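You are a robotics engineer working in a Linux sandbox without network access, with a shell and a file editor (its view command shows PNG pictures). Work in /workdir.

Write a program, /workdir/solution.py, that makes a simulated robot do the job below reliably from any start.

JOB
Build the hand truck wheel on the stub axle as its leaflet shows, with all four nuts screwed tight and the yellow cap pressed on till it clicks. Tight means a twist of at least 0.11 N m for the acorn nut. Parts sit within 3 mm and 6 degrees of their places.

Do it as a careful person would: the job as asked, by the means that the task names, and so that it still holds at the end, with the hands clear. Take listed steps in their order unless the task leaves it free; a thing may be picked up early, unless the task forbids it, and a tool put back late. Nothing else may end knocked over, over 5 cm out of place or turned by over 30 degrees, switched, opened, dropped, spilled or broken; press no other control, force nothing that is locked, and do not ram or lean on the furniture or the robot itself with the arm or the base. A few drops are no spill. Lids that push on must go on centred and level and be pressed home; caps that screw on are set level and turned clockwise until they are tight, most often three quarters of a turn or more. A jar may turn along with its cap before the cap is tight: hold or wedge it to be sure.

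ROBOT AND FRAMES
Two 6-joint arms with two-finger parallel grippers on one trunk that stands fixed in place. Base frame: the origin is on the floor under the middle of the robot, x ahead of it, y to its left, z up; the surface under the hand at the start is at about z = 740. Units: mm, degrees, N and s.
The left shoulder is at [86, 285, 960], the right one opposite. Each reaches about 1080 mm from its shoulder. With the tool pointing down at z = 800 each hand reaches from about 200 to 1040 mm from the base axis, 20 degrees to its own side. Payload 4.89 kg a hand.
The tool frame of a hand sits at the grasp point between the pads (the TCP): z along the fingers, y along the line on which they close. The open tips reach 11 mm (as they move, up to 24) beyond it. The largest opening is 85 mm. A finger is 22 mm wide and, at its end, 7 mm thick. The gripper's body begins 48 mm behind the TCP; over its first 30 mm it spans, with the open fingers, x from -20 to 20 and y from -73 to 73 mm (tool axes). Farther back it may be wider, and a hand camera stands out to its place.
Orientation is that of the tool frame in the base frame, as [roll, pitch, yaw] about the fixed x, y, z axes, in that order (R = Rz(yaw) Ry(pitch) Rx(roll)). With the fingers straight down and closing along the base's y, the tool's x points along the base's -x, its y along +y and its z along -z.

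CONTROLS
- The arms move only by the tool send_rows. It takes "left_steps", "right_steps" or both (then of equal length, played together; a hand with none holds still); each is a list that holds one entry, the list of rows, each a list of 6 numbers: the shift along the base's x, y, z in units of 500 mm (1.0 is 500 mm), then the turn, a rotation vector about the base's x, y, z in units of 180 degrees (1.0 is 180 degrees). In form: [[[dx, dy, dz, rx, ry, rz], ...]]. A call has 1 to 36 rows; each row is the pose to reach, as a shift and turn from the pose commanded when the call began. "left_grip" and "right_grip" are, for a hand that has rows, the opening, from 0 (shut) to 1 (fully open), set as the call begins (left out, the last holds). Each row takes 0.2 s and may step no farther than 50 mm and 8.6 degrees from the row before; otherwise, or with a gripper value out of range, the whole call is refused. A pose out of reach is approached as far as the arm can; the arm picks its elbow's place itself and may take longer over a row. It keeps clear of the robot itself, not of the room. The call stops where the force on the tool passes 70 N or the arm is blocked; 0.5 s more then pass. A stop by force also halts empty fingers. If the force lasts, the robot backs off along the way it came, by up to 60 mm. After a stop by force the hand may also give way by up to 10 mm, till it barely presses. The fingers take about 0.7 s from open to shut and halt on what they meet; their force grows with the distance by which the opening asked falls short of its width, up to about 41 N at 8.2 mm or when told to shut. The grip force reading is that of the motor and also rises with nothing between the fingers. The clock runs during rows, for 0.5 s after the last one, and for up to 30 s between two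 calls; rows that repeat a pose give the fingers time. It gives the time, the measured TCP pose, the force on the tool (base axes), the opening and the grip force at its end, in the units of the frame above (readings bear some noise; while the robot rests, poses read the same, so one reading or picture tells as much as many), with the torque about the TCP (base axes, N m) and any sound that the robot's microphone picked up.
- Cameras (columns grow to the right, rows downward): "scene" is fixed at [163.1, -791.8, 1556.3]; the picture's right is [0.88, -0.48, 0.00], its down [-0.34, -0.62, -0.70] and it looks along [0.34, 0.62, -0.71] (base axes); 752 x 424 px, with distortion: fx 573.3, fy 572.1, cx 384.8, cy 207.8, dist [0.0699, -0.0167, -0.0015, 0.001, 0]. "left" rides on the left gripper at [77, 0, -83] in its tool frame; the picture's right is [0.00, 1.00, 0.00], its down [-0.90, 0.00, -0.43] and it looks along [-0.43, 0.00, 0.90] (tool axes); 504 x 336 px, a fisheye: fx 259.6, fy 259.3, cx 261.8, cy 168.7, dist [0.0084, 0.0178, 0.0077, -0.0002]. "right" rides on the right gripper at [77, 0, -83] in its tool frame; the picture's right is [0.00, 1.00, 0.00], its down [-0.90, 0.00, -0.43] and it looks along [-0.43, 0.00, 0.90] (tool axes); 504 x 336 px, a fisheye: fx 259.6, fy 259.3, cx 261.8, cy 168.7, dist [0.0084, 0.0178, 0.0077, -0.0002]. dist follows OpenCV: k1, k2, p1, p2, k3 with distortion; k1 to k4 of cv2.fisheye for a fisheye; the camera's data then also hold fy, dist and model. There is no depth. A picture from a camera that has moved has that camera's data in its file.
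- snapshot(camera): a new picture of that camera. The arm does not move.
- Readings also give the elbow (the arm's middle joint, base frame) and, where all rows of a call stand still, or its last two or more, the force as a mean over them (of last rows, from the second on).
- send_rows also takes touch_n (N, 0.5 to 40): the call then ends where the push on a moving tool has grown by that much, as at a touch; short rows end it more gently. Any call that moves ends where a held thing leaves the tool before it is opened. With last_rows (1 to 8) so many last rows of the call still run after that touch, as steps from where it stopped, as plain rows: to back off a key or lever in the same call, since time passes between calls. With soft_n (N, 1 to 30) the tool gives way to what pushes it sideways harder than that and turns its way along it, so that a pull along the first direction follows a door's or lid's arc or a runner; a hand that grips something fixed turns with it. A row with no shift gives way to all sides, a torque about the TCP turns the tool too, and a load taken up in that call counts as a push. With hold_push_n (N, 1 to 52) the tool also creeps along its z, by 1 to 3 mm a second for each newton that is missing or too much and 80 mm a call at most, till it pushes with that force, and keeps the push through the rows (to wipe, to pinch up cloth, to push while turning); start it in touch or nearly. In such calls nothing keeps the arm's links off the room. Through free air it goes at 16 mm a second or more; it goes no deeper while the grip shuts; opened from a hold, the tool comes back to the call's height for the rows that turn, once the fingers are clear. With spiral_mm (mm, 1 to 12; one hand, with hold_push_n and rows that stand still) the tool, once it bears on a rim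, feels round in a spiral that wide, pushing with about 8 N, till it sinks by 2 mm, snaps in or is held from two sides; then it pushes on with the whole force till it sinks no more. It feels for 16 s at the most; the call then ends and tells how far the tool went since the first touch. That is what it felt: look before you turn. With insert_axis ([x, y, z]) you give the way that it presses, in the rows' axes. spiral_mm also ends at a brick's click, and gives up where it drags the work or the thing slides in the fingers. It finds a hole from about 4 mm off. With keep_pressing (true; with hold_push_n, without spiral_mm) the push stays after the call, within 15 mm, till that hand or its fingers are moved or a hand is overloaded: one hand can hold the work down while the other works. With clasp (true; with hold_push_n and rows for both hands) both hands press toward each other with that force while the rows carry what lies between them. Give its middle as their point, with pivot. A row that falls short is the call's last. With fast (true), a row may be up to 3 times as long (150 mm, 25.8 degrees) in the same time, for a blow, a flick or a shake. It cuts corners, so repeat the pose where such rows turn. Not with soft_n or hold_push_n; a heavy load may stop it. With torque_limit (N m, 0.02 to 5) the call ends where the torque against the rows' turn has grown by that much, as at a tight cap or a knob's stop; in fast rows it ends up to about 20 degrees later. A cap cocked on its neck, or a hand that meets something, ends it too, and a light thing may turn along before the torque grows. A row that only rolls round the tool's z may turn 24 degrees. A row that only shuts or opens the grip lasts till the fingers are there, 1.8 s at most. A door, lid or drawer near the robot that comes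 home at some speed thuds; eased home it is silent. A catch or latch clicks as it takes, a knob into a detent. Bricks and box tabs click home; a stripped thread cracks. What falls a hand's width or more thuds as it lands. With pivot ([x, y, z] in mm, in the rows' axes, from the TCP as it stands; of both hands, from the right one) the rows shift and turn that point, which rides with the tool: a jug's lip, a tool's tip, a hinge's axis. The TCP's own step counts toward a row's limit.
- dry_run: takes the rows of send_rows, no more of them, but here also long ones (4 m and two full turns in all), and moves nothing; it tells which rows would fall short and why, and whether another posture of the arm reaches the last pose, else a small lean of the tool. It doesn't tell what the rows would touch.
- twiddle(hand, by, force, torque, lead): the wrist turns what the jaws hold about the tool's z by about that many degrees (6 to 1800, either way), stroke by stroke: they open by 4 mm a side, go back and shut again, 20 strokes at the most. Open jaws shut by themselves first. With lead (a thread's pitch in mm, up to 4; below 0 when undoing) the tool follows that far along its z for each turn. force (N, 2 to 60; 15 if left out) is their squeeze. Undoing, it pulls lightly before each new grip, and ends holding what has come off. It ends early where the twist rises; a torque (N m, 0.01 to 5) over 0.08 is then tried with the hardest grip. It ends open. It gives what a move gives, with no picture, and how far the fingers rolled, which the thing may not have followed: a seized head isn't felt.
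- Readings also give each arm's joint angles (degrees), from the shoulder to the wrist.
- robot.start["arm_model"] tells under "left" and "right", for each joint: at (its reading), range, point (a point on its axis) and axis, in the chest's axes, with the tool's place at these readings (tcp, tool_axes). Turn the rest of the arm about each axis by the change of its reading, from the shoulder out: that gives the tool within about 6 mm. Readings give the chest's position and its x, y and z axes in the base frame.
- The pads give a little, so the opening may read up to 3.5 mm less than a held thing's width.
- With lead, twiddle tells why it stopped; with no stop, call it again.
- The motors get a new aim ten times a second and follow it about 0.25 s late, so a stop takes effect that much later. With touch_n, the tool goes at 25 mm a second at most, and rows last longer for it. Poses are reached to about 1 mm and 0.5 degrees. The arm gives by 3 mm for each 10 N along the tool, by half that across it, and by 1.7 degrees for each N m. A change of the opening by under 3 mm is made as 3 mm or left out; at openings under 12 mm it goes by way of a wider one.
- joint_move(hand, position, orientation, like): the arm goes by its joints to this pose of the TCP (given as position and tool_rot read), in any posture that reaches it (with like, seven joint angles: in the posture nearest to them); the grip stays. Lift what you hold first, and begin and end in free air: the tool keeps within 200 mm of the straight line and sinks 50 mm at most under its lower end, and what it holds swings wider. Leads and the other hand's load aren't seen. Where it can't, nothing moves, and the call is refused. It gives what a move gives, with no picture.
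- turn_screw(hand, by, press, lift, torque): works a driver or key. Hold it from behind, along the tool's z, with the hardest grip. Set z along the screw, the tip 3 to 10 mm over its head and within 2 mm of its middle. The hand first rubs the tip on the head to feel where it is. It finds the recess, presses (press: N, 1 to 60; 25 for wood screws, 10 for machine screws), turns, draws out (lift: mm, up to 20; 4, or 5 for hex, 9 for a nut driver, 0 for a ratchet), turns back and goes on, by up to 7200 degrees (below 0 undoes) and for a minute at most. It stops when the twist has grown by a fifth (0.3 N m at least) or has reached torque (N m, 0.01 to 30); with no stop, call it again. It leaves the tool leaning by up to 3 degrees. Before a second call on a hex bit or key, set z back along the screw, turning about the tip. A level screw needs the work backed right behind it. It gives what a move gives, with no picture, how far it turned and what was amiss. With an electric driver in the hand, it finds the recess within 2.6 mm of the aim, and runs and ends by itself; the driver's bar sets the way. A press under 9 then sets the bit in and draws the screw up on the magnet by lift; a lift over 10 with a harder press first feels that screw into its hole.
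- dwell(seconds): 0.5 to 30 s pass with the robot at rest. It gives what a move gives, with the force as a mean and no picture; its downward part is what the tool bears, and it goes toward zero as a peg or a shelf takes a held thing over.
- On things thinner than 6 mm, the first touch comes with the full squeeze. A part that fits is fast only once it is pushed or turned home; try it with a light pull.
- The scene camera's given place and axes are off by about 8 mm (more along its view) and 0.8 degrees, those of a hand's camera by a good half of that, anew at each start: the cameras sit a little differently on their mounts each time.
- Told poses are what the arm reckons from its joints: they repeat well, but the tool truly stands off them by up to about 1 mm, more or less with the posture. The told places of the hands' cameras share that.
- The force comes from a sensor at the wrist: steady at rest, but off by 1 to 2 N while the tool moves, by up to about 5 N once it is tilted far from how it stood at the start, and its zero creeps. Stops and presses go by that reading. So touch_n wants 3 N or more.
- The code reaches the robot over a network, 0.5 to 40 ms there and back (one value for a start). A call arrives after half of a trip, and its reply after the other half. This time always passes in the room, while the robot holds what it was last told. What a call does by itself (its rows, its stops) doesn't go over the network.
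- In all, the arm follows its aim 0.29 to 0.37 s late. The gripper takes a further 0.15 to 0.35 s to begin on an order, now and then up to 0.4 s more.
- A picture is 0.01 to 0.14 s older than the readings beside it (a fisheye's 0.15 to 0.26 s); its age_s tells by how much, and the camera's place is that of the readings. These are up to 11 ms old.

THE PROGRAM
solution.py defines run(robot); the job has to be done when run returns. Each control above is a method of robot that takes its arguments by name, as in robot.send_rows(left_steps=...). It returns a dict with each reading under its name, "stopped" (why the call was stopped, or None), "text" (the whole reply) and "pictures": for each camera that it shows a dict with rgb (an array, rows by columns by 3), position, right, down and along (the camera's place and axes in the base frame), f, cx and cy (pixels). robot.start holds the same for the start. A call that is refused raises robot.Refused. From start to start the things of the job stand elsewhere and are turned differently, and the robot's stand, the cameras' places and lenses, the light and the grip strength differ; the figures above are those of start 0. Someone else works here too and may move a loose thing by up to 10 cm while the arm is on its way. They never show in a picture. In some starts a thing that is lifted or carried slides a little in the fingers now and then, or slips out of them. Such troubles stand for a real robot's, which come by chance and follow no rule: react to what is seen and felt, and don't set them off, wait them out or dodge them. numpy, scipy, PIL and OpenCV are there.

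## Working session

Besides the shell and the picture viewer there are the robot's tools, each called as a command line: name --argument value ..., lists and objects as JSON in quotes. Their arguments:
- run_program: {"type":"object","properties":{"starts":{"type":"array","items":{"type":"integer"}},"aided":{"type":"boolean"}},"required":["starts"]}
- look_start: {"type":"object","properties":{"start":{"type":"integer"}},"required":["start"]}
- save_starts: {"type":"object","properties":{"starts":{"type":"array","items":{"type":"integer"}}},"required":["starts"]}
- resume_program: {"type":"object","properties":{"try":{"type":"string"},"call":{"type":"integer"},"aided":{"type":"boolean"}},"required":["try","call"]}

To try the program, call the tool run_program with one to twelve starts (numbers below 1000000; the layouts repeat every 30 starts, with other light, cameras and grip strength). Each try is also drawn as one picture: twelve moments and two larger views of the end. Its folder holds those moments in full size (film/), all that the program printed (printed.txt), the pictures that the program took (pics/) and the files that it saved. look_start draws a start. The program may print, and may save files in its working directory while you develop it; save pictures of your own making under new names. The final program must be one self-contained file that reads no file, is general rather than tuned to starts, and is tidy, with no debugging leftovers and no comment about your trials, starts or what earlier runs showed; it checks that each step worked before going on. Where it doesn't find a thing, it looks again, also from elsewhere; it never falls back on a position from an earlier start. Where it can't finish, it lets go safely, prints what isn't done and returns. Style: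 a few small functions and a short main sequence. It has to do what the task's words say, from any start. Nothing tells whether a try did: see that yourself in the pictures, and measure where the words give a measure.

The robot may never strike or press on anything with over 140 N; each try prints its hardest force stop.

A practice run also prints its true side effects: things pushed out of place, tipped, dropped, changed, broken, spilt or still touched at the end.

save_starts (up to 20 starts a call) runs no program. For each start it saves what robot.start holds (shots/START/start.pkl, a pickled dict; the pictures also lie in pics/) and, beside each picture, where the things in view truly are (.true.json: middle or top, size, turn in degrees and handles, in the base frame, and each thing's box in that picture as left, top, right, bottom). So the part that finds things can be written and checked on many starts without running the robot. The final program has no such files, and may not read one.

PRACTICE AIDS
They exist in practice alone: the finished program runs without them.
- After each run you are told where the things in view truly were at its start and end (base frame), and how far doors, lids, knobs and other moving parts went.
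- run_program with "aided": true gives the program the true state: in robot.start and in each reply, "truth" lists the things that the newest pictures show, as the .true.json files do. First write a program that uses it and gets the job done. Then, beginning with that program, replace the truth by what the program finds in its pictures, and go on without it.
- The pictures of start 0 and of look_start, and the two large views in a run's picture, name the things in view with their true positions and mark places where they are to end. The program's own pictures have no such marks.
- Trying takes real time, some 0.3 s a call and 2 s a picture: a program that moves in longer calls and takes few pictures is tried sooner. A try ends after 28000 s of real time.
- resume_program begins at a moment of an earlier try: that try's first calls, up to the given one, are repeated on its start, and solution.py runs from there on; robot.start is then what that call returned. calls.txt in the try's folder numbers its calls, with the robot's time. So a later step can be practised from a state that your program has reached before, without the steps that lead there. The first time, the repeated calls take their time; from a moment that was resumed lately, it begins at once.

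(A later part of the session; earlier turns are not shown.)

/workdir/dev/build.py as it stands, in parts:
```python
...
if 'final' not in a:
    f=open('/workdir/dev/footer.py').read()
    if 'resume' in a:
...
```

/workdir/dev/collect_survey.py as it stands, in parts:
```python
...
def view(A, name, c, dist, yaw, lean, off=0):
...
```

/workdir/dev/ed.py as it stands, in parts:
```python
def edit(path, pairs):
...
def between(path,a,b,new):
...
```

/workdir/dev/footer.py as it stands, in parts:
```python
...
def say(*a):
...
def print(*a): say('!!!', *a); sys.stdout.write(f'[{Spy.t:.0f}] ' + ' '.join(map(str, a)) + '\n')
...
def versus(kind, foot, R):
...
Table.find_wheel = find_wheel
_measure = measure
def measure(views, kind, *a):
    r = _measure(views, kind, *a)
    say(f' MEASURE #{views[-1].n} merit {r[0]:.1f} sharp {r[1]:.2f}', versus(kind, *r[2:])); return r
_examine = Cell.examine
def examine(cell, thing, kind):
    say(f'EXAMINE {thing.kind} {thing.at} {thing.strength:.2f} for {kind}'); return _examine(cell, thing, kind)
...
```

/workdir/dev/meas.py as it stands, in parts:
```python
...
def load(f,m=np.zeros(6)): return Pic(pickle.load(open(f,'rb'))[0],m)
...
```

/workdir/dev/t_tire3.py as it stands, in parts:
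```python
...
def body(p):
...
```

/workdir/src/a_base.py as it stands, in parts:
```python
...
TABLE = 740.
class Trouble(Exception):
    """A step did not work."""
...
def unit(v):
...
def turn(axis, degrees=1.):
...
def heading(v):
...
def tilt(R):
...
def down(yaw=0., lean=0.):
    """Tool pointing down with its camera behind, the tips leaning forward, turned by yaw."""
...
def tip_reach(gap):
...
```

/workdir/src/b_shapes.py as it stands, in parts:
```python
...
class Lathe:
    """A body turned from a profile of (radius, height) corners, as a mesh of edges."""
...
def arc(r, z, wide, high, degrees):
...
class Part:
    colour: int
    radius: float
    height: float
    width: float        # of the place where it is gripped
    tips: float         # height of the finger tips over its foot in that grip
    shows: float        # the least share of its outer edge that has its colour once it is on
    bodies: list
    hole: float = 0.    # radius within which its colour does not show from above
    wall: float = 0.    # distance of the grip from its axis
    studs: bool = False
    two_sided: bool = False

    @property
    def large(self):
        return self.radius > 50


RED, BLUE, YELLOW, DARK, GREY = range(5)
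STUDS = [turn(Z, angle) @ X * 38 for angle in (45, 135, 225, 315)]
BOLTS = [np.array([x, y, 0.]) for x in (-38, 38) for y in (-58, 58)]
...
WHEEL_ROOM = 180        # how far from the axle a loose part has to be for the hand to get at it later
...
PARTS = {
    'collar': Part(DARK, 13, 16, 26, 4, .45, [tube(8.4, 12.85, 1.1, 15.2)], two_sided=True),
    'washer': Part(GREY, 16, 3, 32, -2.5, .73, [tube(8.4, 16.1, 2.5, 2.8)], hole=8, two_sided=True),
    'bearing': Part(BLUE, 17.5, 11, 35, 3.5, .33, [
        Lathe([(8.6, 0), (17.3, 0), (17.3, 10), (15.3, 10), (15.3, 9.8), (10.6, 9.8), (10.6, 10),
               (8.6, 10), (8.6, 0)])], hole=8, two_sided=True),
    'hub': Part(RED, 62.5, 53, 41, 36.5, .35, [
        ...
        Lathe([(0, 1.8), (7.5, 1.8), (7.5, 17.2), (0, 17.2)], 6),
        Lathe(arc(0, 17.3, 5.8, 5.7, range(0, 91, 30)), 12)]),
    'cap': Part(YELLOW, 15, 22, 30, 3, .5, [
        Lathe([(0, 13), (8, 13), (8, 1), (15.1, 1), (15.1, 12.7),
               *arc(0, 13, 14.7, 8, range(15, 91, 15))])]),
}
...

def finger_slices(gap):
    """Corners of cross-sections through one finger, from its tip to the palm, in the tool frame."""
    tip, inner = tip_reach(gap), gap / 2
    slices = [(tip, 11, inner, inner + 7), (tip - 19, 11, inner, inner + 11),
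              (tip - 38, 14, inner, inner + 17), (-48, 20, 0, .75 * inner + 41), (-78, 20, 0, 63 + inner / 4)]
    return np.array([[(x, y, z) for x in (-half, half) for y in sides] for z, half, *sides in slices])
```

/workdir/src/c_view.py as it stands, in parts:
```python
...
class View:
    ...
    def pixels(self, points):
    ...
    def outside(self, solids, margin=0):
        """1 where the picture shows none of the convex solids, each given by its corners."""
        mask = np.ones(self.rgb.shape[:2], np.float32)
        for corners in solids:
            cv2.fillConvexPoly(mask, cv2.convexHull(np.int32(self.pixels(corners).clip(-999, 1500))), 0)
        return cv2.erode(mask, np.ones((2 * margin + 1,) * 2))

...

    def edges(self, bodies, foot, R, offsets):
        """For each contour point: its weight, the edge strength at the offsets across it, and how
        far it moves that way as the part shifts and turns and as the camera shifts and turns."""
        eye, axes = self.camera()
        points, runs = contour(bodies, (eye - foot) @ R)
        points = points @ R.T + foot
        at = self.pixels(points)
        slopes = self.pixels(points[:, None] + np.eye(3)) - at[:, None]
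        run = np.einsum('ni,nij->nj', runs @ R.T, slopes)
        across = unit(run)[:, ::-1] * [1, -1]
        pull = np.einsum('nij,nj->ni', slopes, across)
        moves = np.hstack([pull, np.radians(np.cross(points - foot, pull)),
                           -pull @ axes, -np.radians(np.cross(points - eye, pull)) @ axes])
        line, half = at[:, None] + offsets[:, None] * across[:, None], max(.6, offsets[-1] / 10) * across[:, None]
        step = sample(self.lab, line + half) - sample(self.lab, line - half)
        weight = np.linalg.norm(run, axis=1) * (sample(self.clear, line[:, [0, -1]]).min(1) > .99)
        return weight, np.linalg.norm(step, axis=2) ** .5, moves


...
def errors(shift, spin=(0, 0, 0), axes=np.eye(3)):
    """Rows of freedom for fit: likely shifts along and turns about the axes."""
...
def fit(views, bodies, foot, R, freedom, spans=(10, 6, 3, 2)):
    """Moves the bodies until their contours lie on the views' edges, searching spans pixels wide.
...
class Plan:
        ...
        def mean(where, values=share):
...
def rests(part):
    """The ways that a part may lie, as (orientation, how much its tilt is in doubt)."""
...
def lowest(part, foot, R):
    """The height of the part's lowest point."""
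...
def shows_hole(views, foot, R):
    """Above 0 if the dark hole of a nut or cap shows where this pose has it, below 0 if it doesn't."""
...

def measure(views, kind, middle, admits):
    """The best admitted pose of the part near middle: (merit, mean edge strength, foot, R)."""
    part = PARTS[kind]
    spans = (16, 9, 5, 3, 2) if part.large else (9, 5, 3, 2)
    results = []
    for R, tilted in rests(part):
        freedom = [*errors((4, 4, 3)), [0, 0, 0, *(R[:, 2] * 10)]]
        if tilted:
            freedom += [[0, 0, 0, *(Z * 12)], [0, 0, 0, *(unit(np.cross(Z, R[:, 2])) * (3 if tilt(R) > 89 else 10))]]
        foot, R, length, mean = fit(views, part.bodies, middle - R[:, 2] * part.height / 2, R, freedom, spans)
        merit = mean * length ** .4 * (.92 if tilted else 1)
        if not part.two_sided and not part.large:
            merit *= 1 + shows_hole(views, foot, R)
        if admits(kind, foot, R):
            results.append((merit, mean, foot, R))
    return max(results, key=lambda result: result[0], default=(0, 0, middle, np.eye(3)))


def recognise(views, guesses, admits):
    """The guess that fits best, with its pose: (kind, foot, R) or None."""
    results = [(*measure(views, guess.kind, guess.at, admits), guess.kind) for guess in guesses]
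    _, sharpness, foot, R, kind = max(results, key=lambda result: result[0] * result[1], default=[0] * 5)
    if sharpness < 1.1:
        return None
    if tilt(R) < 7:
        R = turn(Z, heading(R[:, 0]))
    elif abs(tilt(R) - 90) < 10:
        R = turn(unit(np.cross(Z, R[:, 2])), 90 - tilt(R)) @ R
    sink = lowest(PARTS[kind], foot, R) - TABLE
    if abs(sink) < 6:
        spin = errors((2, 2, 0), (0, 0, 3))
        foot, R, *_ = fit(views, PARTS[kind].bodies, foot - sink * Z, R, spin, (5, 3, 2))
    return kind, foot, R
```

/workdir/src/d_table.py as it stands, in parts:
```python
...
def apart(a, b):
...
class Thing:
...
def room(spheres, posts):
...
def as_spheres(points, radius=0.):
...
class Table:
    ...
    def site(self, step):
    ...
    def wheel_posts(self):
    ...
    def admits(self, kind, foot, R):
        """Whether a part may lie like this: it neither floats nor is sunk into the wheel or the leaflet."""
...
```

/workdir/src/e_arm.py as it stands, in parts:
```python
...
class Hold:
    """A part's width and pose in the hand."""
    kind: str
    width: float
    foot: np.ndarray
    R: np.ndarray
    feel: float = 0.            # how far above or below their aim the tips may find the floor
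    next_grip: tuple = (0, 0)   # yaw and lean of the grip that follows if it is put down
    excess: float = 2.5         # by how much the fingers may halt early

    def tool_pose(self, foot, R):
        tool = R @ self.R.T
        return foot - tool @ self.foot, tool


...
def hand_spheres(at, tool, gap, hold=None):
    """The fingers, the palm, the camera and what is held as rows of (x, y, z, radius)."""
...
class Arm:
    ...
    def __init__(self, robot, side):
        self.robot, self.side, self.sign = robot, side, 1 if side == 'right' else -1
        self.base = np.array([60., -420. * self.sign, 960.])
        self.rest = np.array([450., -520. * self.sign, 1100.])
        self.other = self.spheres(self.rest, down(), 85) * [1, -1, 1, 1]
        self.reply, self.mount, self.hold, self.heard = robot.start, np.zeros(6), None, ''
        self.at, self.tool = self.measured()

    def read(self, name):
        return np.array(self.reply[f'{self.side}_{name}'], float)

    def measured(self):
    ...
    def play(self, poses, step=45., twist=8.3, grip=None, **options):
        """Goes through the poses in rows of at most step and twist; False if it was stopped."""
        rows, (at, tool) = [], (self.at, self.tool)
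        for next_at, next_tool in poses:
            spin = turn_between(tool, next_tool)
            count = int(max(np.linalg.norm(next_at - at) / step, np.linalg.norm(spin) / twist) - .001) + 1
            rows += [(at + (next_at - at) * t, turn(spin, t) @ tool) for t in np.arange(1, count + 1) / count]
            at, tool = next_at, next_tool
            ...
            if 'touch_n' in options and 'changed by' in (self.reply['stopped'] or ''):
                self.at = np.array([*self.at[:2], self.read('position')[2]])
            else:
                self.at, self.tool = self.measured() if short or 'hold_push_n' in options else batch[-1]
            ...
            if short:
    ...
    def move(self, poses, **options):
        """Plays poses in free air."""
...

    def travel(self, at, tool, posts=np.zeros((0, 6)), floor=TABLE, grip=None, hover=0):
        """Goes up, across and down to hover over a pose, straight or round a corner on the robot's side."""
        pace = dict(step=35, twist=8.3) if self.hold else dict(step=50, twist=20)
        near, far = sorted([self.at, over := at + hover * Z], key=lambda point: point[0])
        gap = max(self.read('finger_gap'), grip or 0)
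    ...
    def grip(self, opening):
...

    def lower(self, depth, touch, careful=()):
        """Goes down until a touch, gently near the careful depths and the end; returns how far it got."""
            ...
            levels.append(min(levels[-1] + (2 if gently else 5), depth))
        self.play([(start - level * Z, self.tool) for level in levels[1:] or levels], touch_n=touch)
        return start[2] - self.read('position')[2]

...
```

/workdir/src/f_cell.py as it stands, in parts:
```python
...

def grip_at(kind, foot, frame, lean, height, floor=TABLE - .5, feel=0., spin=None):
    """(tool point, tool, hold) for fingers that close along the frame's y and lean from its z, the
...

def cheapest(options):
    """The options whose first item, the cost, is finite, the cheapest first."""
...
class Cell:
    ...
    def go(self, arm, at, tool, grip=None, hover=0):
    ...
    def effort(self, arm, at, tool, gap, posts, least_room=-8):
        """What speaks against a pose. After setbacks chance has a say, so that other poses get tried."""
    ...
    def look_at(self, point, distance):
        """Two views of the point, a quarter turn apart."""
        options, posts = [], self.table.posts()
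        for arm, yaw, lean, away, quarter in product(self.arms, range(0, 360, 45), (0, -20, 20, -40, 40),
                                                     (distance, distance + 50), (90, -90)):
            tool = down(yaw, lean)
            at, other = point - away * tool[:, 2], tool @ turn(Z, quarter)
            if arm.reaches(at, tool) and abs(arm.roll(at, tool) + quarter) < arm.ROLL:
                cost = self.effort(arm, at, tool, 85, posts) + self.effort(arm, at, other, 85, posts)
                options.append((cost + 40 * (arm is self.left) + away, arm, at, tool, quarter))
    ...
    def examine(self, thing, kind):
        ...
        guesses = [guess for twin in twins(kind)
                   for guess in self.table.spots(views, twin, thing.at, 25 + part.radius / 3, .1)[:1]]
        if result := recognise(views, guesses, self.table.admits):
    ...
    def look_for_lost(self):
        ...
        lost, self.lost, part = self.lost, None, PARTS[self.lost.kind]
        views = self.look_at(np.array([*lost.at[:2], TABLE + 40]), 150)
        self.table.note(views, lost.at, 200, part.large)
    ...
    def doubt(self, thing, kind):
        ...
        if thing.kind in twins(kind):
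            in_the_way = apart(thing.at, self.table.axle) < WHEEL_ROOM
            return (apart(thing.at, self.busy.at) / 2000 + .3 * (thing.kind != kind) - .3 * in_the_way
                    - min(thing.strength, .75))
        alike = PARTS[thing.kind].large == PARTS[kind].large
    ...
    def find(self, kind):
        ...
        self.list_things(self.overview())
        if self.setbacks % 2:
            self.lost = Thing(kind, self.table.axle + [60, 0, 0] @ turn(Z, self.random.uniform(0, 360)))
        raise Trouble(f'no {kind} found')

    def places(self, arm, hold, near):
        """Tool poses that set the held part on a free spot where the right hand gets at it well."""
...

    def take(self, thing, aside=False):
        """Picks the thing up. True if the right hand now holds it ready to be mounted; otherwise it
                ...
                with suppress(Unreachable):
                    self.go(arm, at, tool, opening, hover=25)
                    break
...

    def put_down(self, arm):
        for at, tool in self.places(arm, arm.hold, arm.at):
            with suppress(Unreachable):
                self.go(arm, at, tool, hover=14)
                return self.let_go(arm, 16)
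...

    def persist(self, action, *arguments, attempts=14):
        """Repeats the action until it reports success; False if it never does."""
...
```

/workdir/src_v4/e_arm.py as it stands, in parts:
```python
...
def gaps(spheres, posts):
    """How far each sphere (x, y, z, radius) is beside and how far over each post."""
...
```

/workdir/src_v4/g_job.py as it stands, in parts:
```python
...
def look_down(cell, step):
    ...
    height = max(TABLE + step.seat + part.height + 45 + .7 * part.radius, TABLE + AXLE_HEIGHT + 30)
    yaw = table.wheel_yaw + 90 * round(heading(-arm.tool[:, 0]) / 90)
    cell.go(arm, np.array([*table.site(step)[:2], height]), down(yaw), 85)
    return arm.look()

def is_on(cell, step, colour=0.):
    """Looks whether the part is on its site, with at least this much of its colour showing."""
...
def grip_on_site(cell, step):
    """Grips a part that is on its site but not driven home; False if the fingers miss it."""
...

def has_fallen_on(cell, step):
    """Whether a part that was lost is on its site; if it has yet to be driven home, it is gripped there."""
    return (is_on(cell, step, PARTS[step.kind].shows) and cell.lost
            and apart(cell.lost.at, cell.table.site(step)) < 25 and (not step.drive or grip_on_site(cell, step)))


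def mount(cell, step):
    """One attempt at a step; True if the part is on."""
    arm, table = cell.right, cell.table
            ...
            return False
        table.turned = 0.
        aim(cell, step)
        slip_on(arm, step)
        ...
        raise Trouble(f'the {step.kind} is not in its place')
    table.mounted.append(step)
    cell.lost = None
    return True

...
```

```bash
cd /workdir; cat > dev/t_hyp2.py <<'E'
import pickle,numpy as np
from collections import Counter
R=pickle.load(open('/workdir/out/hyp.pkl','rb'))
def ev(name,merit,accept,ok=lambda h:h['adm'],show=False):
    C=Counter()
    for c in R:
        H=[h for h in c['H'] if ok(h)]
        h=max(H,key=merit,default=None)
        if h is None or not accept(h) or h['fn']: res='ok' if c['group']=='none' else 'miss'
        else: res=h['res']
        C[c['group'],res]+=1
        if show and res!='ok' and c['group'] in show:
            g=max([x for x in c['H'] if x['res']=='ok'],key=merit,default=None)
            f=lambda h:h and f"{h['kind']} g{h['gi']} s{h['slope']} z{h['at'][2]:.0f} m{h['mean']:.2f} L{h['length']:.0f} in{h['ins'].mean():.2f} out{h['outs'].mean():.2f} h{h['hole']:.1f} a{h['adm']:d}"
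            print(' ',c['group'],res,c['name'],f(h),'| best ok:',f(g))
    print(name.ljust(14),' '.join(f'{g}:'+'/'.join(str(C[g,r]) for r in ('ok','pose','kind','false','miss')) for g in ('easy','hard','none')))
if __name__=='__main__':
    for k in ('nut','washer','bearing','sleeve','cap','collar'):
        for lab,sel in (('ok',lambda h:h['res']=='ok'),('false',lambda h:h['res'] in('false','kind'))):
            B=[max([h for h in c['H'] if h['kind']==k and sel(h) and h['adm'] and not h['fn']],key=lambda h:h['mean']*h['length']**.4,default=None) for c in R]; B=[h for h in B if h and h['mean']>1.1]
            if B: print(k,lab,len(B),*(f"{n} {np.percentile([f(h) for h in B],[2,15,50,85,98]).round(2)}" for n,f in (('mean',lambda h:h['mean']),('in',lambda h:h['ins'].mean()),('out',lambda h:h['outs'].mean()))))
    base=lambda h:h['mean']**2*h['length']**.4*(.92 if h['slope'] not in(0,180) else 1)*(1+h['hole'])
    b1=lambda h:h['mean']*h['length']**.4*(.92 if h['slope'] not in(0,180) else 1)*(1+h['hole'])
    acc=lambda h:h['mean']>1.1
    ev('old',base,acc,lambda h:h['adm'] and h['gi']==0 and h['slope'] in(0,90,180,20,50))
    ev('tilts',base,acc,lambda h:h['adm'] and h['gi']==0)
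    ev('2guess',base,acc); ev('2guess b1',b1,acc)
    for w in (.3,.6,1,2):
      for u in (0,1):
        ev(f'col{w},{u}',lambda h:b1(h)*(w+h['ins'].mean()-u*h['outs'].mean()),acc)
        ev(f'colB{w},{u}',lambda h:base(h)*(w+h['ins'].mean()-u*h['outs'].mean()),acc)
E
python3 dev/t_hyp2.py
```

```text
nut ok 157 mean [1.16 1.29 1.49 1.77 1.91] in [0.31 0.4  0.51 0.7  0.77] out [0.   0.   0.   0.13 0.27]
nut false 92 mean [1.1  1.16 1.27 1.43 1.69] in [0.2  0.36 0.48 0.7  0.79] out [0.02 0.15 0.32 0.69 0.77]
washer ok 52 mean [1.55 1.63 1.99 2.39 2.64] in [0.74 0.82 0.91 0.96 0.97] out [0.  0.  0.  0.1 0.1]
washer false 127 mean [1.12 1.17 1.34 1.53 1.84] in [0.05 0.15 0.33 0.55 0.65] out [0.04 0.09 0.14 0.25 0.39]
bearing ok 37 mean [1.8  1.92 2.05 2.18 2.52] in [0.34 0.48 0.56 0.56 0.58] out [0.   0.   0.   0.   0.04]
bearing false 18 mean [1.13 1.25 1.35 1.42 1.63] in [0.11 0.32 0.41 0.54 0.57] out [0.02 0.13 0.22 0.37 0.45]
sleeve ok 88 mean [1.42 1.54 1.79 2.   2.17] in [0.59 0.69 0.8  0.85 0.9 ] out [0.   0.   0.   0.01 0.04]
sleeve false 42 mean [1.11 1.12 1.18 1.27 1.64] in [0.81 0.94 0.96 0.97 0.98] out [0.22 0.29 0.32 0.44 0.52]
cap ok 55 mean [1.65 1.71 1.81 1.95 2.29] in [0.91 0.95 0.96 0.97 0.98] out [0. 0. 0. 0. 0.]
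cap false 60 mean [1.11 1.12 1.19 1.31 1.47] in [0.42 0.49 0.63 0.72 0.8 ] out [0.   0.   0.06 0.11 0.15]
collar ok 10 mean [1.56 1.64 1.88 1.96 1.98] in [0.85 0.9  0.92 0.94 0.94] out [0.   0.   0.04 0.08 0.1 ]
old            easy:265/7/2/0/4 hard:112/7/1/11/4 none:229/0/0/14/0
tilts          easy:265/7/2/0/4 hard:110/8/0/13/4 none:228/0/0/15/0
2guess         easy:265/7/2/0/4 hard:116/10/1/6/2 none:219/0/0/24/0
2guess b1      easy:250/7/9/0/12 hard:103/13/3/8/8 none:224/0/0/19/0
col0.3,0       easy:268/6/0/0/4 hard:113/13/1/4/4 none:223/0/0/20/0
colB0.3,0      easy:268/6/0/0/4 hard:116/9/1/5/4 none:221/0/0/22/0
col0.3,1       easy:268/5/0/0/5 hard:112/11/2/5/5 none:225/0/0/18/0
colB0.3,1      easy:267/6/0/0/5 hard:116/8/2/5/4 none:222/0/0/21/0
col0.6,0       easy:268/6/0/0/4 hard:112/13/0/6/4 none:223/0/0/20/0
colB0.6,0      easy:267/7/0/0/4 hard:116/9/2/5/3 none:221/0/0/22/0
col0.6,1       easy:267/6/0/0/5 hard:111/12/2/6/4 none:223/0/0/20/0
colB0.6,1      easy:267/7/0/0/4 hard:117/7/2/5/4 none:221/0/0/22/0
col1,0         easy:267/7/0/0/4 hard:109/13/0/7/6 none:223/0/0/20/0
colB1,0        easy:266/7/1/0/4 hard:117/9/1/6/2 none:221/0/0/22/0
col1,1         easy:266/7/0/0/5 hard:110/12/2/5/6 none:223/0/0/20/0
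colB1,1        easy:267/7/0/0/4 hard:117/8/2/5/3 none:221/0/0/22/0
col2,0         easy:267/7/0/0/4 hard:108/13/2/8/4 none:224/0/0/19/0
colB2,0        easy:266/7/1/0/4 hard:115/11/1/6/2 none:221/0/0/22/0
col2,1         easy:267/7/0/0/4 hard:111/10/3/6/5 none:224/0/0/19/0
colB2,1        easy:267/7/0/0/4 hard:117/9/2/5/2 none:221/0/0/22/0
```

```bash
cd /workdir; cat > dev/t_hyp3.py <<'E'
import sys; sys.path.insert(0,'/workdir/dev')
from t_hyp2 import *
FILL=dict(nut=.45,washer=.85,bearing=.5,sleeve=.7,cap=.95,collar=.85)
base=lambda h:h['mean']**2*h['length']**.4*(.92 if h['slope'] not in(0,180) else 1)*(1+h['hole'])
con=lambda h:(h['ins'].mean()-h['outs'].mean())/FILL[h['kind']]
for k in (1,2):
  for th in (.4,.55):
    for lab,ok in (('g2',lambda h:h['adm']),('g2 nofn',lambda h:h['adm'] and not h['fn']),('g1',lambda h:h['adm'] and h['gi']==0),('g2 old',lambda h:h['adm'] and h['slope'] in(0,90,180,20,50))):
        ev(f'k{k} {th} {lab}',lambda h:base(h)*np.clip(con(h),0,1)**k,lambda h:h['mean']>1.1 and con(h)>th,ok)
ev('x',lambda h:base(h)*np.clip(con(h),0,1),lambda h:h['mean']>1.1 and con(h)>.5,show=('easy','hard','none'))
E
python3 dev/t_hyp3.py
```

```text
k1 0.4 g2      easy:267/6/0/0/5 hard:116/9/1/3/6 none:233/0/0/10/0
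k1 0.4 g2 nofn easy:267/6/0/0/5 hard:116/9/1/4/5 none:233/0/0/10/0
k1 0.4 g1      easy:267/6/0/0/5 hard:112/9/1/5/8 none:235/0/0/8/0
k1 0.4 g2 old  easy:267/6/0/0/5 hard:121/6/1/1/6 none:234/0/0/9/0
k1 0.55 g2     easy:267/6/0/0/5 hard:113/9/1/2/10 none:236/0/0/7/0
k1 0.55 g2 nofn easy:267/6/0/0/5 hard:113/9/1/3/9 none:236/0/0/7/0
k1 0.55 g1     easy:267/6/0/0/5 hard:110/9/1/5/10 none:238/0/0/5/0
k1 0.55 g2 old easy:267/6/0/0/5 hard:117/5/1/0/12 none:237/0/0/6/0
k2 0.4 g2      easy:268/5/0/0/5 hard:114/11/0/3/7 none:234/0/0/9/0
k2 0.4 g2 nofn easy:268/5/0/0/5 hard:114/12/0/4/5 none:233/0/0/10/0
k2 0.4 g1      easy:268/5/0/0/5 hard:110/11/1/6/7 none:236/0/0/7/0
k2 0.4 g2 old  easy:268/5/0/0/5 hard:117/9/1/2/6 none:235/0/0/8/0
k2 0.55 g2     easy:268/5/0/0/5 hard:112/11/0/2/10 none:236/0/0/7/0
k2 0.55 g2 nofn easy:268/5/0/0/5 hard:112/12/0/3/8 none:236/0/0/7/0
k2 0.55 g1     easy:268/5/0/0/5 hard:109/11/1/5/9 none:238/0/0/5/0
k2 0.55 g2 old easy:268/5/0/0/5 hard:116/8/1/1/9 none:237/0/0/6/0
  easy pose 20_48:160 bearing g0 s0 z747 m2.36 L1480 in0.50 out0.00 h0.0 a1 | best ok: bearing g0 s20 z747 m2.36 L1471 in0.50 out0.00 h0.0 a1
  easy pose 20_48:402 nut g0 s90 z748 m1.64 L427 in0.36 out0.00 h0.4 a1 | best ok: nut g0 s90 z749 m1.12 L434 in0.35 out0.01 h0.4 a1
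  easy pose 20_50:226 sleeve g0 s0 z754 m1.74 L427 in0.77 out0.00 h0.0 a1 | best ok: None
  easy miss 20_51:623 nut g0 s0 z753 m1.08 L410 in0.45 out0.00 h0.0 a1 | best ok: nut g0 s0 z753 m1.08 L410 in0.45 out0.00 h0.0 a1
  easy pose 21_36:326 nut g0 s0 z752 m1.16 L369 in0.40 out0.00 h0.0 a1 | best ok: nut g0 s0 z753 m1.15 L373 in0.40 out0.00 h0.0 a1
  none false 22_63:292 nut g0 s0 z758 m1.16 L248 in0.91 out0.38 h0.0 a1 | best ok: None
  none false 22_63:313 nut g0 s180 z756 m1.11 L398 in0.83 out0.36 h0.0 a1 | best ok: None
  none false 22_63:336 nut g0 s15 z779 m1.20 L321 in0.35 out0.00 h0.0 a1 | best ok: None
  none false 22_63:347 nut g0 s15 z778 m1.17 L305 in0.38 out0.00 h0.0 a1 | best ok: None
  none false 22_63:987 washer g0 s20 z820 m1.84 L582 in0.51 out0.06 h0.0 a1 | best ok: None
  hard miss 22_66:531 nut g0 s90 z753 m1.04 L338 in0.31 out0.05 h0.0 a1 | best ok: None
  hard pose 24_68:382 nut g0 s15 z826 m1.54 L365 in0.51 out0.05 h0.0 a1 | best ok: None
  hard miss 24_68:661 nut g0 s90 z744 m1.06 L321 in0.24 out0.03 h-0.0 a1 | best ok: None
  hard miss 24_68:856 washer g1 s20 z822 m1.61 L507 in0.46 out0.08 h0.0 a1 | best ok: None
  hard pose 24_69:752 nut g1 s70 z820 m1.73 L390 in0.50 out0.13 h0.0 a1 | best ok: nut g0 s90 z818 m1.65 L442 in0.42 out0.07 h0.1 a1
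  hard false 24_69:953 nut g0 s15 z832 m1.25 L453 in0.65 out0.23 h0.0 a1 | best ok: nut g1 s90 z820 m1.53 L464 in0.65 out0.40 h0.1 a1
  easy pose 24_70:244 nut g0 s90 z748 m1.34 L379 in0.52 out0.00 h0.0 a1 | best ok: nut g0 s90 z748 m1.32 L405 in0.51 out0.00 h0.0 a1
  hard pose 24_70:711 nut g0 s0 z756 m1.22 L283 in0.29 out0.00 h0.0 a1 | best ok: None
  easy miss 24_71:552 nut g0 s0 z754 m1.09 L412 in0.40 out0.03 h0.0 a1 | best ok: nut g0 s0 z754 m1.09 L412 in0.40 out0.03 h0.0 a1
  easy miss 24_71:571 nut g0 s0 z753 m1.07 L402 in0.41 out0.00 h0.0 a1 | best ok: nut g0 s0 z753 m1.07 L402 in0.41 out0.00 h0.0 a1
  hard miss 24_72:320 bearing g1 s50 z835 m2.04 L729 in0.11 out0.00 h0.0 a1 | best ok: bearing g1 s50 z835 m2.04 L729 in0.11 out0.00 h0.0 a1
  hard pose 24_73:895 nut g0 s0 z826 m1.51 L386 in0.32 out0.01 h0.0 a1 | best ok: nut g1 s15 z822 m1.64 L385 in0.31 out0.03 h0.0 a1
  easy pose 24_74:308 nut g0 s90 z749 m1.52 L461 in0.65 out0.01 h0.1 a1 | best ok: nut g0 s90 z748 m1.55 L436 in0.64 out0.00 h0.0 a1
  hard pose 24_74:503 nut g0 s15 z833 m1.53 L379 in0.51 out0.14 h0.0 a1 | best ok: nut g0 s15 z834 m1.45 L394 in0.46 out0.16 h0.0 a1
  hard miss 24_74:566 nut g0 s90 z825 m0.74 L421 in0.33 out0.19 h-0.0 a1 | best ok: None
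  none false 24_75:278 bearing g1 s90 z779 m1.71 L582 in0.55 out0.21 h0.0 a1 | best ok: None
  hard miss 24_76:434 nut g0 s90 z817 m1.30 L460 in0.38 out0.05 h0.0 a1 | best ok: None
  hard false 24_76:653 nut g0 s70 z850 m1.49 L511 in0.71 out0.38 h-0.0 a1 | best ok: nut g1 s90 z819 m1.46 L435 in0.67 out0.32 h0.0 a1
  hard pose 24_76:676 nut g1 s120 z820 m1.67 L448 in0.46 out0.21 h0.2 a1 | best ok: nut g0 s0 z832 m1.74 L446 in0.49 out0.27 h0.0 a1
  hard miss 24_77:607 nut g0 s70 z830 m0.71 L417 in0.31 out0.16 h0.0 a1 | best ok: None
  none false 24_77:779 nut g1 s180 z755 m1.10 L318 in0.68 out0.30 h-0.5 a1 | best ok: None
  none false 24_77:846 nut g0 s90 z754 m1.13 L399 in0.74 out0.38 h0.0 a1 | best ok: None
  easy miss 24_79:64 collar g0 s0 z751 m0.92 L541 in0.44 out0.00 h0.0 a1 | best ok: collar g0 s0 z751 m0.92 L541 in0.44 out0.00 h0.0 a1
  easy miss 24_79:287 nut g0 s0 z751 m1.08 L375 in0.35 out0.01 h0.0 a1 | best ok: nut g0 s0 z751 m1.08 L375 in0.35 out0.01 h0.0 a1
  hard kind 24_79:714 washer g1 s20 z824 m1.39 L581 in0.54 out0.05 h0.0 a1 | best ok: None
  hard pose 24_79:719 nut g0 s90 z824 m1.63 L447 in0.74 out0.15 h0.0 a1 | best ok: nut g0 s90 z819 m1.59 L434 in0.75 out0.17 h0.0 a1
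  hard pose 24_79:757 nut g0 s120 z818 m1.60 L391 in0.77 out0.18 h0.0 a1 | best ok: nut g0 s90 z819 m1.56 L428 in0.75 out0.18 h0.0 a1
  hard pose 24_79:780 nut g0 s120 z823 m1.53 L437 in0.67 out0.19 h0.2 a1 | best ok: nut g0 s90 z820 m1.57 L450 in0.66 out0.19 h0.1 a1
x              easy:267/6/0/0/5 hard:116/9/1/2/7 none:235/0/0/8/0
```

```bash
cd /workdir; cat > dev/t_hyp3.py <<'E'
import sys; sys.path.insert(0,'/workdir/dev')
from t_hyp2 import *
FILL=dict(nut=.4,washer=.85,bearing=.4,sleeve=.7,cap=.95,collar=.85)
rest=lambda h:h['length']**.4*(.92 if h['slope'] not in(0,180) else 1)*(1+h['hole'])
ok=lambda h:h['adm'] and h['slope'] in(0,90,180,20,50)
for w in (.3,.5):
 for u in (1,1.5):
  q=lambda h:h['mean']*(w+(1-w)*(min(h['ins'].mean()/FILL[h['kind']],1)-u*h['outs'].mean()))
  for p in (1.5,2,3):
    for th in (.9,1.):
        ev(f'w{w} u{u} p{p} {th}',lambda h:max(q(h),0)**p*rest(h),lambda h:q(h)>th,ok)
w,u=.3,1
ev('x',lambda h:max(q(h),0)**2*rest(h),lambda h:q(h)>.9,ok,show=('hard','none'))
E
python3 dev/t_hyp3.py
```

```text
w0.3 u1 p1.5 0.9 easy:272/5/0/0/1 hard:119/8/0/2/6 none:239/0/0/4/0
w0.3 u1 p1.5 1.0 easy:271/5/0/0/2 hard:119/7/0/1/8 none:240/0/0/3/0
w0.3 u1 p2 0.9 easy:271/6/0/0/1 hard:121/7/0/2/5 none:239/0/0/4/0
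w0.3 u1 p2 1.0 easy:270/6/0/0/2 hard:120/6/0/1/8 none:240/0/0/3/0
w0.3 u1 p3 0.9 easy:271/6/0/0/1 hard:121/7/0/2/5 none:238/0/0/5/0
w0.3 u1 p3 1.0 easy:270/6/0/0/2 hard:120/6/0/1/8 none:240/0/0/3/0
w0.3 u1.5 p1.5 0.9 easy:272/5/0/0/1 hard:117/8/0/4/6 none:239/0/0/4/0
w0.3 u1.5 p1.5 1.0 easy:271/5/0/0/2 hard:117/6/0/1/11 none:240/0/0/3/0
w0.3 u1.5 p2 0.9 easy:271/6/0/0/1 hard:118/8/0/4/5 none:239/0/0/4/0
w0.3 u1.5 p2 1.0 easy:270/6/0/0/2 hard:117/6/0/1/11 none:240/0/0/3/0
w0.3 u1.5 p3 0.9 easy:271/6/0/0/1 hard:119/8/0/3/5 none:239/0/0/4/0
w0.3 u1.5 p3 1.0 easy:270/6/0/0/2 hard:117/7/0/1/10 none:240/0/0/3/0
w0.5 u1 p1.5 0.9 easy:272/5/0/0/1 hard:119/9/0/2/5 none:234/0/0/9/0
w0.5 u1 p1.5 1.0 easy:272/5/0/0/1 hard:119/9/0/2/5 none:239/0/0/4/0
w0.5 u1 p2 0.9 easy:271/6/0/0/1 hard:121/7/0/2/5 none:233/0/0/10/0
w0.5 u1 p2 1.0 easy:271/6/0/0/1 hard:121/7/0/2/5 none:239/0/0/4/0
w0.5 u1 p3 0.9 easy:271/6/0/0/1 hard:121/7/0/2/5 none:229/0/0/14/0
w0.5 u1 p3 1.0 easy:271/6/0/0/1 hard:121/7/0/2/5 none:239/0/0/4/0
w0.5 u1.5 p1.5 0.9 easy:272/5/0/0/1 hard:120/8/0/2/5 none:239/0/0/4/0
w0.5 u1.5 p1.5 1.0 easy:271/5/0/0/2 hard:120/8/0/2/5 none:239/0/0/4/0
w0.5 u1.5 p2 0.9 easy:271/6/0/0/1 hard:121/7/0/2/5 none:239/0/0/4/0
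w0.5 u1.5 p2 1.0 easy:270/6/0/0/2 hard:121/7/0/2/5 none:239/0/0/4/0
w0.5 u1.5 p3 0.9 easy:271/6/0/0/1 hard:121/7/0/2/5 none:238/0/0/5/0
w0.5 u1.5 p3 1.0 easy:270/6/0/0/2 hard:121/7/0/2/5 none:239/0/0/4/0
  none false 22_63:336 nut g0 s0 z789 m1.20 L412 in0.28 out0.00 h0.0 a1 | best ok: None
  none false 22_63:902 washer g0 s20 z819 m1.84 L585 in0.47 out0.08 h0.0 a1 | best ok: None
  none false 22_63:987 washer g0 s20 z820 m1.84 L582 in0.51 out0.06 h0.0 a1 | best ok: None
  hard miss 22_66:531 nut g0 s90 z753 m1.04 L338 in0.31 out0.05 h0.0 a1 | best ok: None
  hard pose 24_68:382 nut g0 s90 z820 m1.32 L442 in0.40 out0.05 h0.1 a1 | best ok: None
  hard pose 24_68:628 nut g0 s90 z820 m1.50 L401 in0.53 out0.00 h0.0 a1 | best ok: nut g0 s120 z820 m1.60 L401 in0.55 out0.00 h0.1 a1
  hard miss 24_68:661 nut g0 s90 z744 m1.06 L321 in0.24 out0.03 h-0.0 a1 | best ok: None
  hard pose 24_68:851 nut g1 s90 z840 m1.36 L380 in0.33 out0.12 h-0.0 a1 | best ok: nut g1 s15 z850 m1.63 L399 in0.36 out0.04 h0.0 a0
  hard false 24_68:856 washer g1 s20 z822 m1.61 L507 in0.46 out0.08 h0.0 a1 | best ok: None
  hard pose 24_70:711 nut g0 s0 z756 m1.22 L283 in0.29 out0.00 h0.0 a1 | best ok: None
  hard pose 24_73:895 nut g0 s0 z826 m1.51 L386 in0.32 out0.01 h0.0 a1 | best ok: nut g1 s15 z822 m1.64 L385 in0.31 out0.03 h0.0 a1
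  hard pose 24_74:503 nut g0 s90 z833 m1.32 L439 in0.43 out0.16 h0.1 a1 | best ok: nut g0 s15 z834 m1.45 L394 in0.46 out0.16 h0.0 a1
  hard miss 24_74:566 nut g0 s90 z825 m0.74 L421 in0.33 out0.19 h-0.0 a1 | best ok: None
  none false 24_75:278 bearing g1 s90 z779 m1.71 L582 in0.55 out0.21 h0.0 a1 | best ok: None
  hard miss 24_76:434 nut g0 s90 z817 m1.30 L460 in0.38 out0.05 h0.0 a1 | best ok: None
  hard miss 24_77:607 None | best ok: None
  hard false 24_79:714 nut g0 s90 z841 m1.41 L522 in0.43 out0.24 h-0.0 a1 | best ok: None
  hard pose 24_79:719 nut g0 s90 z824 m1.63 L447 in0.74 out0.15 h0.0 a1 | best ok: nut g0 s90 z819 m1.59 L434 in0.75 out0.17 h0.0 a1
x              easy:271/6/0/0/1 hard:121/7/0/2/5 none:239/0/0/4/0
```

```bash
cd /workdir; python3 - <<'E'
import sys; sys.path.insert(0,'dev')
from ed import *
edit('src/b_shapes.py',[
("    hole: float = 0.    # radius within which its colour does not show from above\n",
 "    hole: float = 0.    # radius within which its colour does not show from above\n    fill: float = .8    # the share of its picture that has its colour\n"),
("(8.6, 10), (8.6, 0)])], hole=8, two_sided=True)","(8.6, 10), (8.6, 0)])], hole=8, fill=.4, two_sided=True)"),
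("Lathe(arc(0, 17.3, 5.8, 5.7, range(0, 91, 30)), 12)]),","Lathe(arc(0, 17.3, 5.8, 5.7, range(0, 91, 30)), 12)], fill=.4),"),
("*arc(0, 13, 14.7, 8, range(15, 91, 15))])]),","*arc(0, 13, 14.7, 8, range(15, 91, 15))])], fill=.95),"),
("    @property\n    def large(self):\n        return self.radius > 50\n",
 "    @property\n    def large(self):\n        return self.radius > 50\n\n    def points(self, foot, R):\n        return np.vstack([body.points[::3] for body in self.bodies]) @ R.T + foot\n"),
])
edit('src/c_view.py',[
("    def edges(self, bodies, foot, R, offsets):",'''    def contrast(self, part, foot, R):
        """Near 1 if the part's colour fills its outline in that pose and ends there, near 0 if not."""
        def mean(where):
            return np.average(self.colours[..., part.colour], weights=where * self.clear + 1e-9)

        hole = [(x, y, part.height) for x, y in arc(0, 0, part.hole, part.hole, range(0, 360, 30))]
        off = self.outside([part.points(foot, R)])
        around = cv2.erode(off, np.ones((3, 3))) - cv2.erode(off, np.ones((9, 9)))
        return min(mean((1 - off) * self.outside([hole @ R.T + foot])) / part.fill, 1) - mean(around)

    def edges(self, bodies, foot, R, offsets):'''),
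("            cv2.fillConvexPoly(mask, cv2.convexHull(np.int32(self.pixels(corners).clip(-999, 1500))), 0)",
 "            cv2.fillConvexPoly(mask, cv2.convexHull(np.int32(self.pixels(corners).clip(-999, 1500) + .5)), 0)"),
])
between('src/c_view.py','def measure(views','    if tilt(R) < 7:','''def measure(views, kind, middle, admits):
    """The admitted poses of the part near middle, each as (merit, how clearly it shows, kind, foot, R)."""
    part = PARTS[kind]
    spans = (16, 9, 5, 3, 2) if part.large else (9, 5, 3, 2)
    for R, tilted in rests(part):
        freedom = [*errors((4, 4, 3)), [0, 0, 0, *(R[:, 2] * 10)]]
        if tilted:
            freedom += [[0, 0, 0, *(Z * 12)], [0, 0, 0, *(unit(np.cross(Z, R[:, 2])) * (3 if tilt(R) > 89 else 10))]]
        foot, R, length, sharpness = fit(views, part.bodies, middle - R[:, 2] * part.height / 2, R, freedom, spans)
        if sharpness > 1 and admits(kind, foot, R):
            clarity = sharpness * (1 + np.mean([view.contrast(part, foot, R) for view in views])) / 2
            merit = clarity ** 2 * length ** .4 * (.88 if tilted else 1)
            if not part.two_sided and not part.large:
                merit *= 1 + shows_hole(views, foot, R)
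            yield merit, clarity, kind, foot, R


def recognise(views, guesses, admits):
    """The guess that fits best, with its pose: (kind, foot, R) or None."""
    results = [result for guess in guesses for result in measure(views, guess.kind, guess.at, admits)]
    _, clarity, kind, foot, R = max(results, key=lambda result: result[0], default=[0] * 5)
    if clarity < 1:
        return None
''')
edit('src/d_table.py',[
("        part = PARTS[kind]\n        points = np.vstack([body.points[::7] for body in part.bodies]) @ R.T + foot\n","        part = PARTS[kind]\n        points = part.points(foot, R)\n"),
])
edit('src/f_cell.py',[("25 + part.radius / 3, .1)[:1]]","25 + part.radius / 3, .1)[:2]]")])
between('dev/footer.py','_measure = measure','_examine = ','''_measure = measure
def measure(views, kind, *a):
    rs = list(_measure(views, kind, *a)); r = max(rs, key=lambda r: r[0], default=None)
    if r: say(f' MEASURE #{views[-1].n} merit {r[0]:.1f} clarity {r[1]:.2f}', versus(*r[2:]))
    return rs
''')
E
(time python3 dev/t_exam.py easy hard none > out/exam1.txt 2>&1) 2> out/exam1.time &
sleep 1; echo started
```

```text
started
```

```bash
cd /workdir; python3 - <<'E'
import sys; sys.path.insert(0,'dev')
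from ed import *
edit('src/e_arm.py',[
("    next_grip: tuple = (0, 0)","    leeway: float = 0.          # how much higher the tips may stay where something is in their way\n    next_grip: tuple = (0, 0)"),
("        self.at, self.tool = self.measured()\n\n    def read","        self.at, self.tool = self.measured()\n        self.way_out = []       # the poses that lead out from under an overhang\n\n    def read"),
("                self.at = np.array([*self.at[:2], self.read('position')[2]])\n",
 "                way = unit(batch[-1][0] - self.at)\n                self.at = self.at + way * ((self.read('position') - self.at) @ way)\n"),
("grip=None, hover=0):\n        \"\"\"Goes up, across and down to hover over a pose, straight or round a corner on the robot's side.\"\"\"\n",
 "grip=None, hover=0 * Z):\n        \"\"\"Goes up, across and down to hover by a pose, straight or round a corner on the robot's side.\"\"\"\n        if self.way_out:\n            self.move(self.way_out)\n            self.way_out = []\n"),
("over := at + hover * Z]","over := at + hover]"),
("    def lower(self, depth, touch, careful=()):","    def lower(self, depth, touch, careful=(), way=-Z):"),
("(start - level * Z, self.tool)","(start + level * way, self.tool)"),
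("return start[2] - self.read('position')[2]","return (self.read('position') - start) @ way"),
])
between('src/f_cell.py','def grip_at(','def cheapest(','''def grip_at(kind, foot, frame, lean, height, shift=0., floor=TABLE - .5, width=None, **traits):
    """(tool point, tool, hold) for fingers that close along the frame's y and lean from its z, the
    low corner of their tips at a height over the foot and not under the floor."""
    part, tool = PARTS[kind], frame @ down(0, lean)
    width = width or part.width
    slack = (kind != 'washer') * np.array([np.clip(lean / 6, -5, 5), 0, 11 * abs(np.sin(np.radians(lean)))])
    tip = foot + frame @ (slack + [shift, part.wall, height])
    tip[2] = max(tip[2], floor + 11 * abs(tool[2, 0]))
    at = tip - tool[:, 2] * tip_reach(width)
    return at, tool, Hold(kind, width, (foot - at) @ tool, tool.T @ frame, **traits)


def grips(kind, foot, R, cramped):
    """Ways to grip a part as (detour, tool point, tool, hold); no detour means straight along its axis."""
    part, floor = PARTS[kind], lowest(PARTS[kind], foot, R)
    slants = [*product((0, -15, 15, -30, 30), (0, -5, 5) if cramped else (0,)), (-45, 0), (-60, -2)]
    if tilt(R) < 60:
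        spins = range(0, 360, 90 if part.studs else 60 if kind == 'nut' else 15)
        if tilt(R) > 8 and not part.studs:
            spins = heading(R[2]), heading(R[2]) + 180
        for spin, (lean, shift) in product(spins, slants):
            height = min(part.tips, 1.5) if lean and not part.large else part.tips
            yield abs(lean) / 2 + abs(shift), *grip_at(kind, foot, R @ turn(Z, spin), lean, height, shift,
                                                       leeway=max(.6 * part.height - height, 0))
    elif tilt(R) < 120:
        top = foot + R[:, 2] * part.height
        for (end, frame), lean in product([(foot, R), (top, R @ turn(X, 180))][:1 + part.two_sided], (-65, -55)):
            yield 1, *grip_at(kind, end, frame @ turn(Z, heading(frame[2])), lean, 2.5, floor=floor + 1.5, feel=2.5)
        # Where it cannot be stood up from here, it is first laid down elsewhere.
        under = np.array([*(foot + top)[:2] / 2, floor])
        for spin, (lean, shift) in product((0, 90, 180, 270), slants):
            yield 60 + spin % 180 / 3 + abs(shift), *grip_at(
                kind, under, turn(Z, heading(foot - top) + spin), lean, 4.5, shift, feel=5.5, excess=5.5,
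                width=part.height if spin % 180 else part.width, leeway=1.4 * part.radius - 4, next_grip=(-spin, 25))
    elif not part.large:
        # What is upside down is first laid on its side.
        for frame in (turn(Z, yaw) @ turn(Y, -90) for yaw in range(0, 360, 30)):
            side = foot + R[:, 2] * part.height / 2 - frame[:, 2] * part.radius
            yield 1, *grip_at(kind, side, frame, -65, 2.5, floor=floor + 1.5, feel=2.5, excess=5.5, leeway=5,
                              next_grip=(0, 25))


def approach(at, tool, widths, posts):
    """How far the hand has to rise to stay clear of the posts as it shuts, and from where it comes in."""
    beside, over, under = gaps(np.vstack([hand_spheres(at, tool, width) for width in widths]), posts)
    overhang = np.any((beside < 3) & (under > 0))
    return -over[(beside < 1) & (under <= 0)].min(initial=0), -70 * tool[:, 2] if overhang else 25 * Z


''')
between('src/f_cell.py','    def take(self, thing','    def put_down(','''    def reach_for(self, thing, aside):
        """Brings an open hand to the best grip: (arm, tool point, hold, whether the part can be mounted like that)."""
        table, part, options = self.table, PARTS[thing.kind], []
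        posts, wheel = table.posts(without=thing), np.array(table.wheel_posts())
        cramped = not part.large and (self.setbacks > 1 or apart(thing.at, table.axle) < 130)
        for (detour, at, tool, hold), spare in product(grips(thing.kind, *thing.pose, cramped), (19, 11, 6)[:2 + cramped]):
            opening = hold.width + spare + 6 * bool(part.wall)
            rise, hover = approach(at, tool, (opening, hold.width), wheel)
            for arm in self.arms if rise < hold.leeway + 1 else ():
                ready = arm is self.right and not detour and not aside and rise < 3
                cost = self.effort(arm, at + rise * Z, tool, opening, posts) + 50 * (not ready) + detour - spare
                options.append((cost + 12 * rise, arm, at, rise, tool, hold, opening, hover, ready))
        for _, arm, at, rise, tool, hold, opening, hover, ready in cheapest(options)[:30]:
            if ready or next(self.places(arm, hold, thing.at), None):
                with suppress(Unreachable):
                    self.go(arm, at + rise * Z, tool, opening, hover)
                    hold.foot -= rise * tool[2]
                    return arm, hover, hold, ready
        raise Trouble(f'there is no way to grip the {thing.kind}')

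    def take(self, thing, aside=False):
        """Picks the thing up. True if the right hand now holds it ready to be mounted; otherwise it
        has been put on a free spot, upright if that could be done."""
        thing.strength = 0.
        arm, hover, hold, ready = self.reach_for(thing, aside)
        depth, way, opening, aim = np.linalg.norm(hover), -unit(hover), arm.read('finger_gap'), arm.at - hover
        arm.way_out = [(arm.at, arm.tool)] if hover[:2].any() else []
        if arm.lower(depth + hold.feel, 6, way=way) < depth - 4 - hold.feel:
            raise Trouble(f'the fingers met something over the {thing.kind}')
        if not -4 < arm.grip(0) - hold.width < hold.excess:
            arm.grip(opening)
            raise Trouble(f'the fingers missed the {thing.kind}')
        hold.foot += (aim - arm.read('position')) @ way * way @ arm.tool
        arm.hold = hold
        self.table.things.remove(thing)
        if not ready:
            self.put_down(arm)
        return ready

''')
edit('src/f_cell.py',[
("(arm, tool point, hold, whether the part can be mounted like that)","(arm, where it hovers, hold, whether that hold serves for mounting)"),
("grip=None, hover=0):","grip=None, hover=0 * Z):"),("hover=14)","hover=14 * Z)"),
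("        options, posts = [], self.table.posts()\n        for arm, yaw, lean","        options, posts = [], self.table.posts()\n\n        def cost_of(arm, at, tool):\n            sight = as_spheres(np.linspace(point, at + tool @ CAMERA, 16)[1:], 3)\n            return self.effort(arm, at, tool, 85, posts) + 50 * (room(sight, posts[posts[:, 2] > 30]) < 0)\n\n        for arm, yaw, lean"),
("cost = self.effort(arm, at, tool, 85, posts) + self.effort(arm, at, other, 85, posts)","cost = cost_of(arm, at, tool) + cost_of(arm, at, other)"),
("np.array([*lost.at[:2], TABLE + 40]), 150)","np.array([*lost.at[:2], min(lost.at[2], TABLE + 40)]), 150)"),
("            in_the_way = apart(thing.at, self.table.axle) < WHEEL_ROOM\n            return (apart(thing.at, self.busy.at) / 2000 + .3 * (thing.kind != kind) - .3 * in_the_way\n",
 "            in_the_way = np.interp(apart(thing.at, self.table.axle), [60, 110, WHEEL_ROOM, 200], [1.2, .3, .3, 0])\n            return (apart(thing.at, self.busy.at) / 2000 + .3 * (thing.kind != kind) - in_the_way\n"),
("        if self.setbacks % 2:\n            self.lost = Thing(kind, self.table.axle + [60, 0, 0] @ turn(Z, self.random.uniform(0, 360)))\n",
 "        self.lost = Thing(kind, self.table.axle + turn(Z, 137 * self.setbacks) @ [85, 0, 8])    # under the wheel\n"),
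("attempts=14","attempts=30"),
])
edit('src/b_shapes.py',[("def finger_slices(gap):","CAMERA = np.array([77., 0, -83])     # a hand camera's place in the tool frame\n\n\ndef finger_slices(gap):")])
edit('src/g_job.py',[
("hover=25)","hover=25 * Z)"),
("    yaw = table.wheel_yaw + 90 * round(heading(-arm.tool[:, 0]) / 90)\n    cell.go(arm, np.array([*table.site(step)[:2], height]), down(yaw), 85)\n",
 "    at, tools = np.array([*table.site(step)[:2], height]), [down(table.wheel_yaw + yaw) for yaw in (0, 90, 180, 270)]\n    cell.go(arm, at, min(tools, key=lambda tool: cell.effort(arm, at, tool, 85, table.posts())), 85)\n"),
("        table.turned = 0.\n        aim","        table.turned = 0.\n        aim"),
("    table.mounted.append(step)\n    cell.lost = None\n","    table.mounted.append(step)\n    cell.lost, table.turned = None, 0.\n"),
])
between('src/g_job.py','def has_fallen_on(','def mount(','''def has_fallen_on(cell, step):
    """Whether a part that was lost is on its site; if it has yet to be driven home, it is gripped there."""
    if not is_on(cell, step, PARTS[step.kind].shows):
        return False
    return grip_on_site(cell, step) if step.drive else cell.lost and apart(cell.lost.at, cell.table.site(step)) < 25


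''')
E
python3 dev/build.py; cat dev/t_plan.py | head -40; cat out/exam1.time
```

```text
1469 lines
exec(open('/workdir/dev/lib.py').read())
# kinematic dry run of the planner on the true layouts
LAY=ld('out/layouts.pkl')
class Fake:
    def __init__(s):
        s.start={}; s.t=0; s.bad=[]; s.P={}
        for side,p in (('right',[540,-149,1060.]),('left',[653,399,1034.])):
            s.P[side]=[np.array(p,float),down(),85.]
        s.start=s.rep()
    def rep(s):
        r={'stopped':None,'text':''}
        for side,(p,R,g) in s.P.items():
            r[side+'_position']=p; r[side+'_tool_rot']=Rotation.from_matrix(R).as_euler('xyz',degrees=True); r[side+'_finger_gap']=g; r[side+'_wrist_torque']=np.zeros(3)
        return r
    def dry_run(s,**k): return {'text':'every row is in reach'}
    def send_rows(s,**k):
        side='right' if 'right_steps' in k else 'left'; p0,R0,g=s.P[side]; p,R=p0,R0; arm=getattr(s.cell,side)
        for row in k[side+'_steps'][0]:
            q,Q=p0+np.array(row[:3])*500,turn(np.array(row[3:])*180)@R0
            d,a=np.linalg.norm(q-p),np.linalg.norm(turn_between(R,Q)); f=3 if k.get('fast') else 1
            pure=d<1e-6 and abs(Q[:,2]@R[:,2]-1)<1e-9
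            assert d<=50*f and a<=(24 if pure else 8.6*f),(d,a)
            p,R=q,Q; s.t+=.2
            st=np.linalg.norm(arm.wrist(p,R[:,2])[2]-arm.base)
            if not 170<st<812 or abs(arm.roll(p,R))>172: s.bad.append((side,p.round(),round(st),round(arm.roll(p,R))))
        s.t+=.5
        if side+'_grip' in k: g=k[side+'_grip']*85 or sys._getframe(3).f_locals['hold'].width
        s.P[side]=[p,R,g]; return s.rep()
Arm.look=lambda a:None
_print=print
def print(*a,**k):
    if k or os.environ.get('V'): _print(*a,**k)
let_go0=Cell.let_go
def let_go(c,arm,d):
    h=arm.hold; let_go0(c,arm,d)
    if h.next_grip[1]:
        th=c.table.things[0]; F=arm.tool@h.R@turn(Z,h.next_grip[0]); R=F@turn(Y,-90); th.at[2]=747.5; th.pose=(th.at-R[:,2]*11.5,R)
Cell.let_go=let_go
def one(n):
    ax,T=LAY[n]; rob=Fake(); cell=rob.cell=Cell(rob); tb=cell.table=Table(np.array([*ax,TABLE])); out=[]
```

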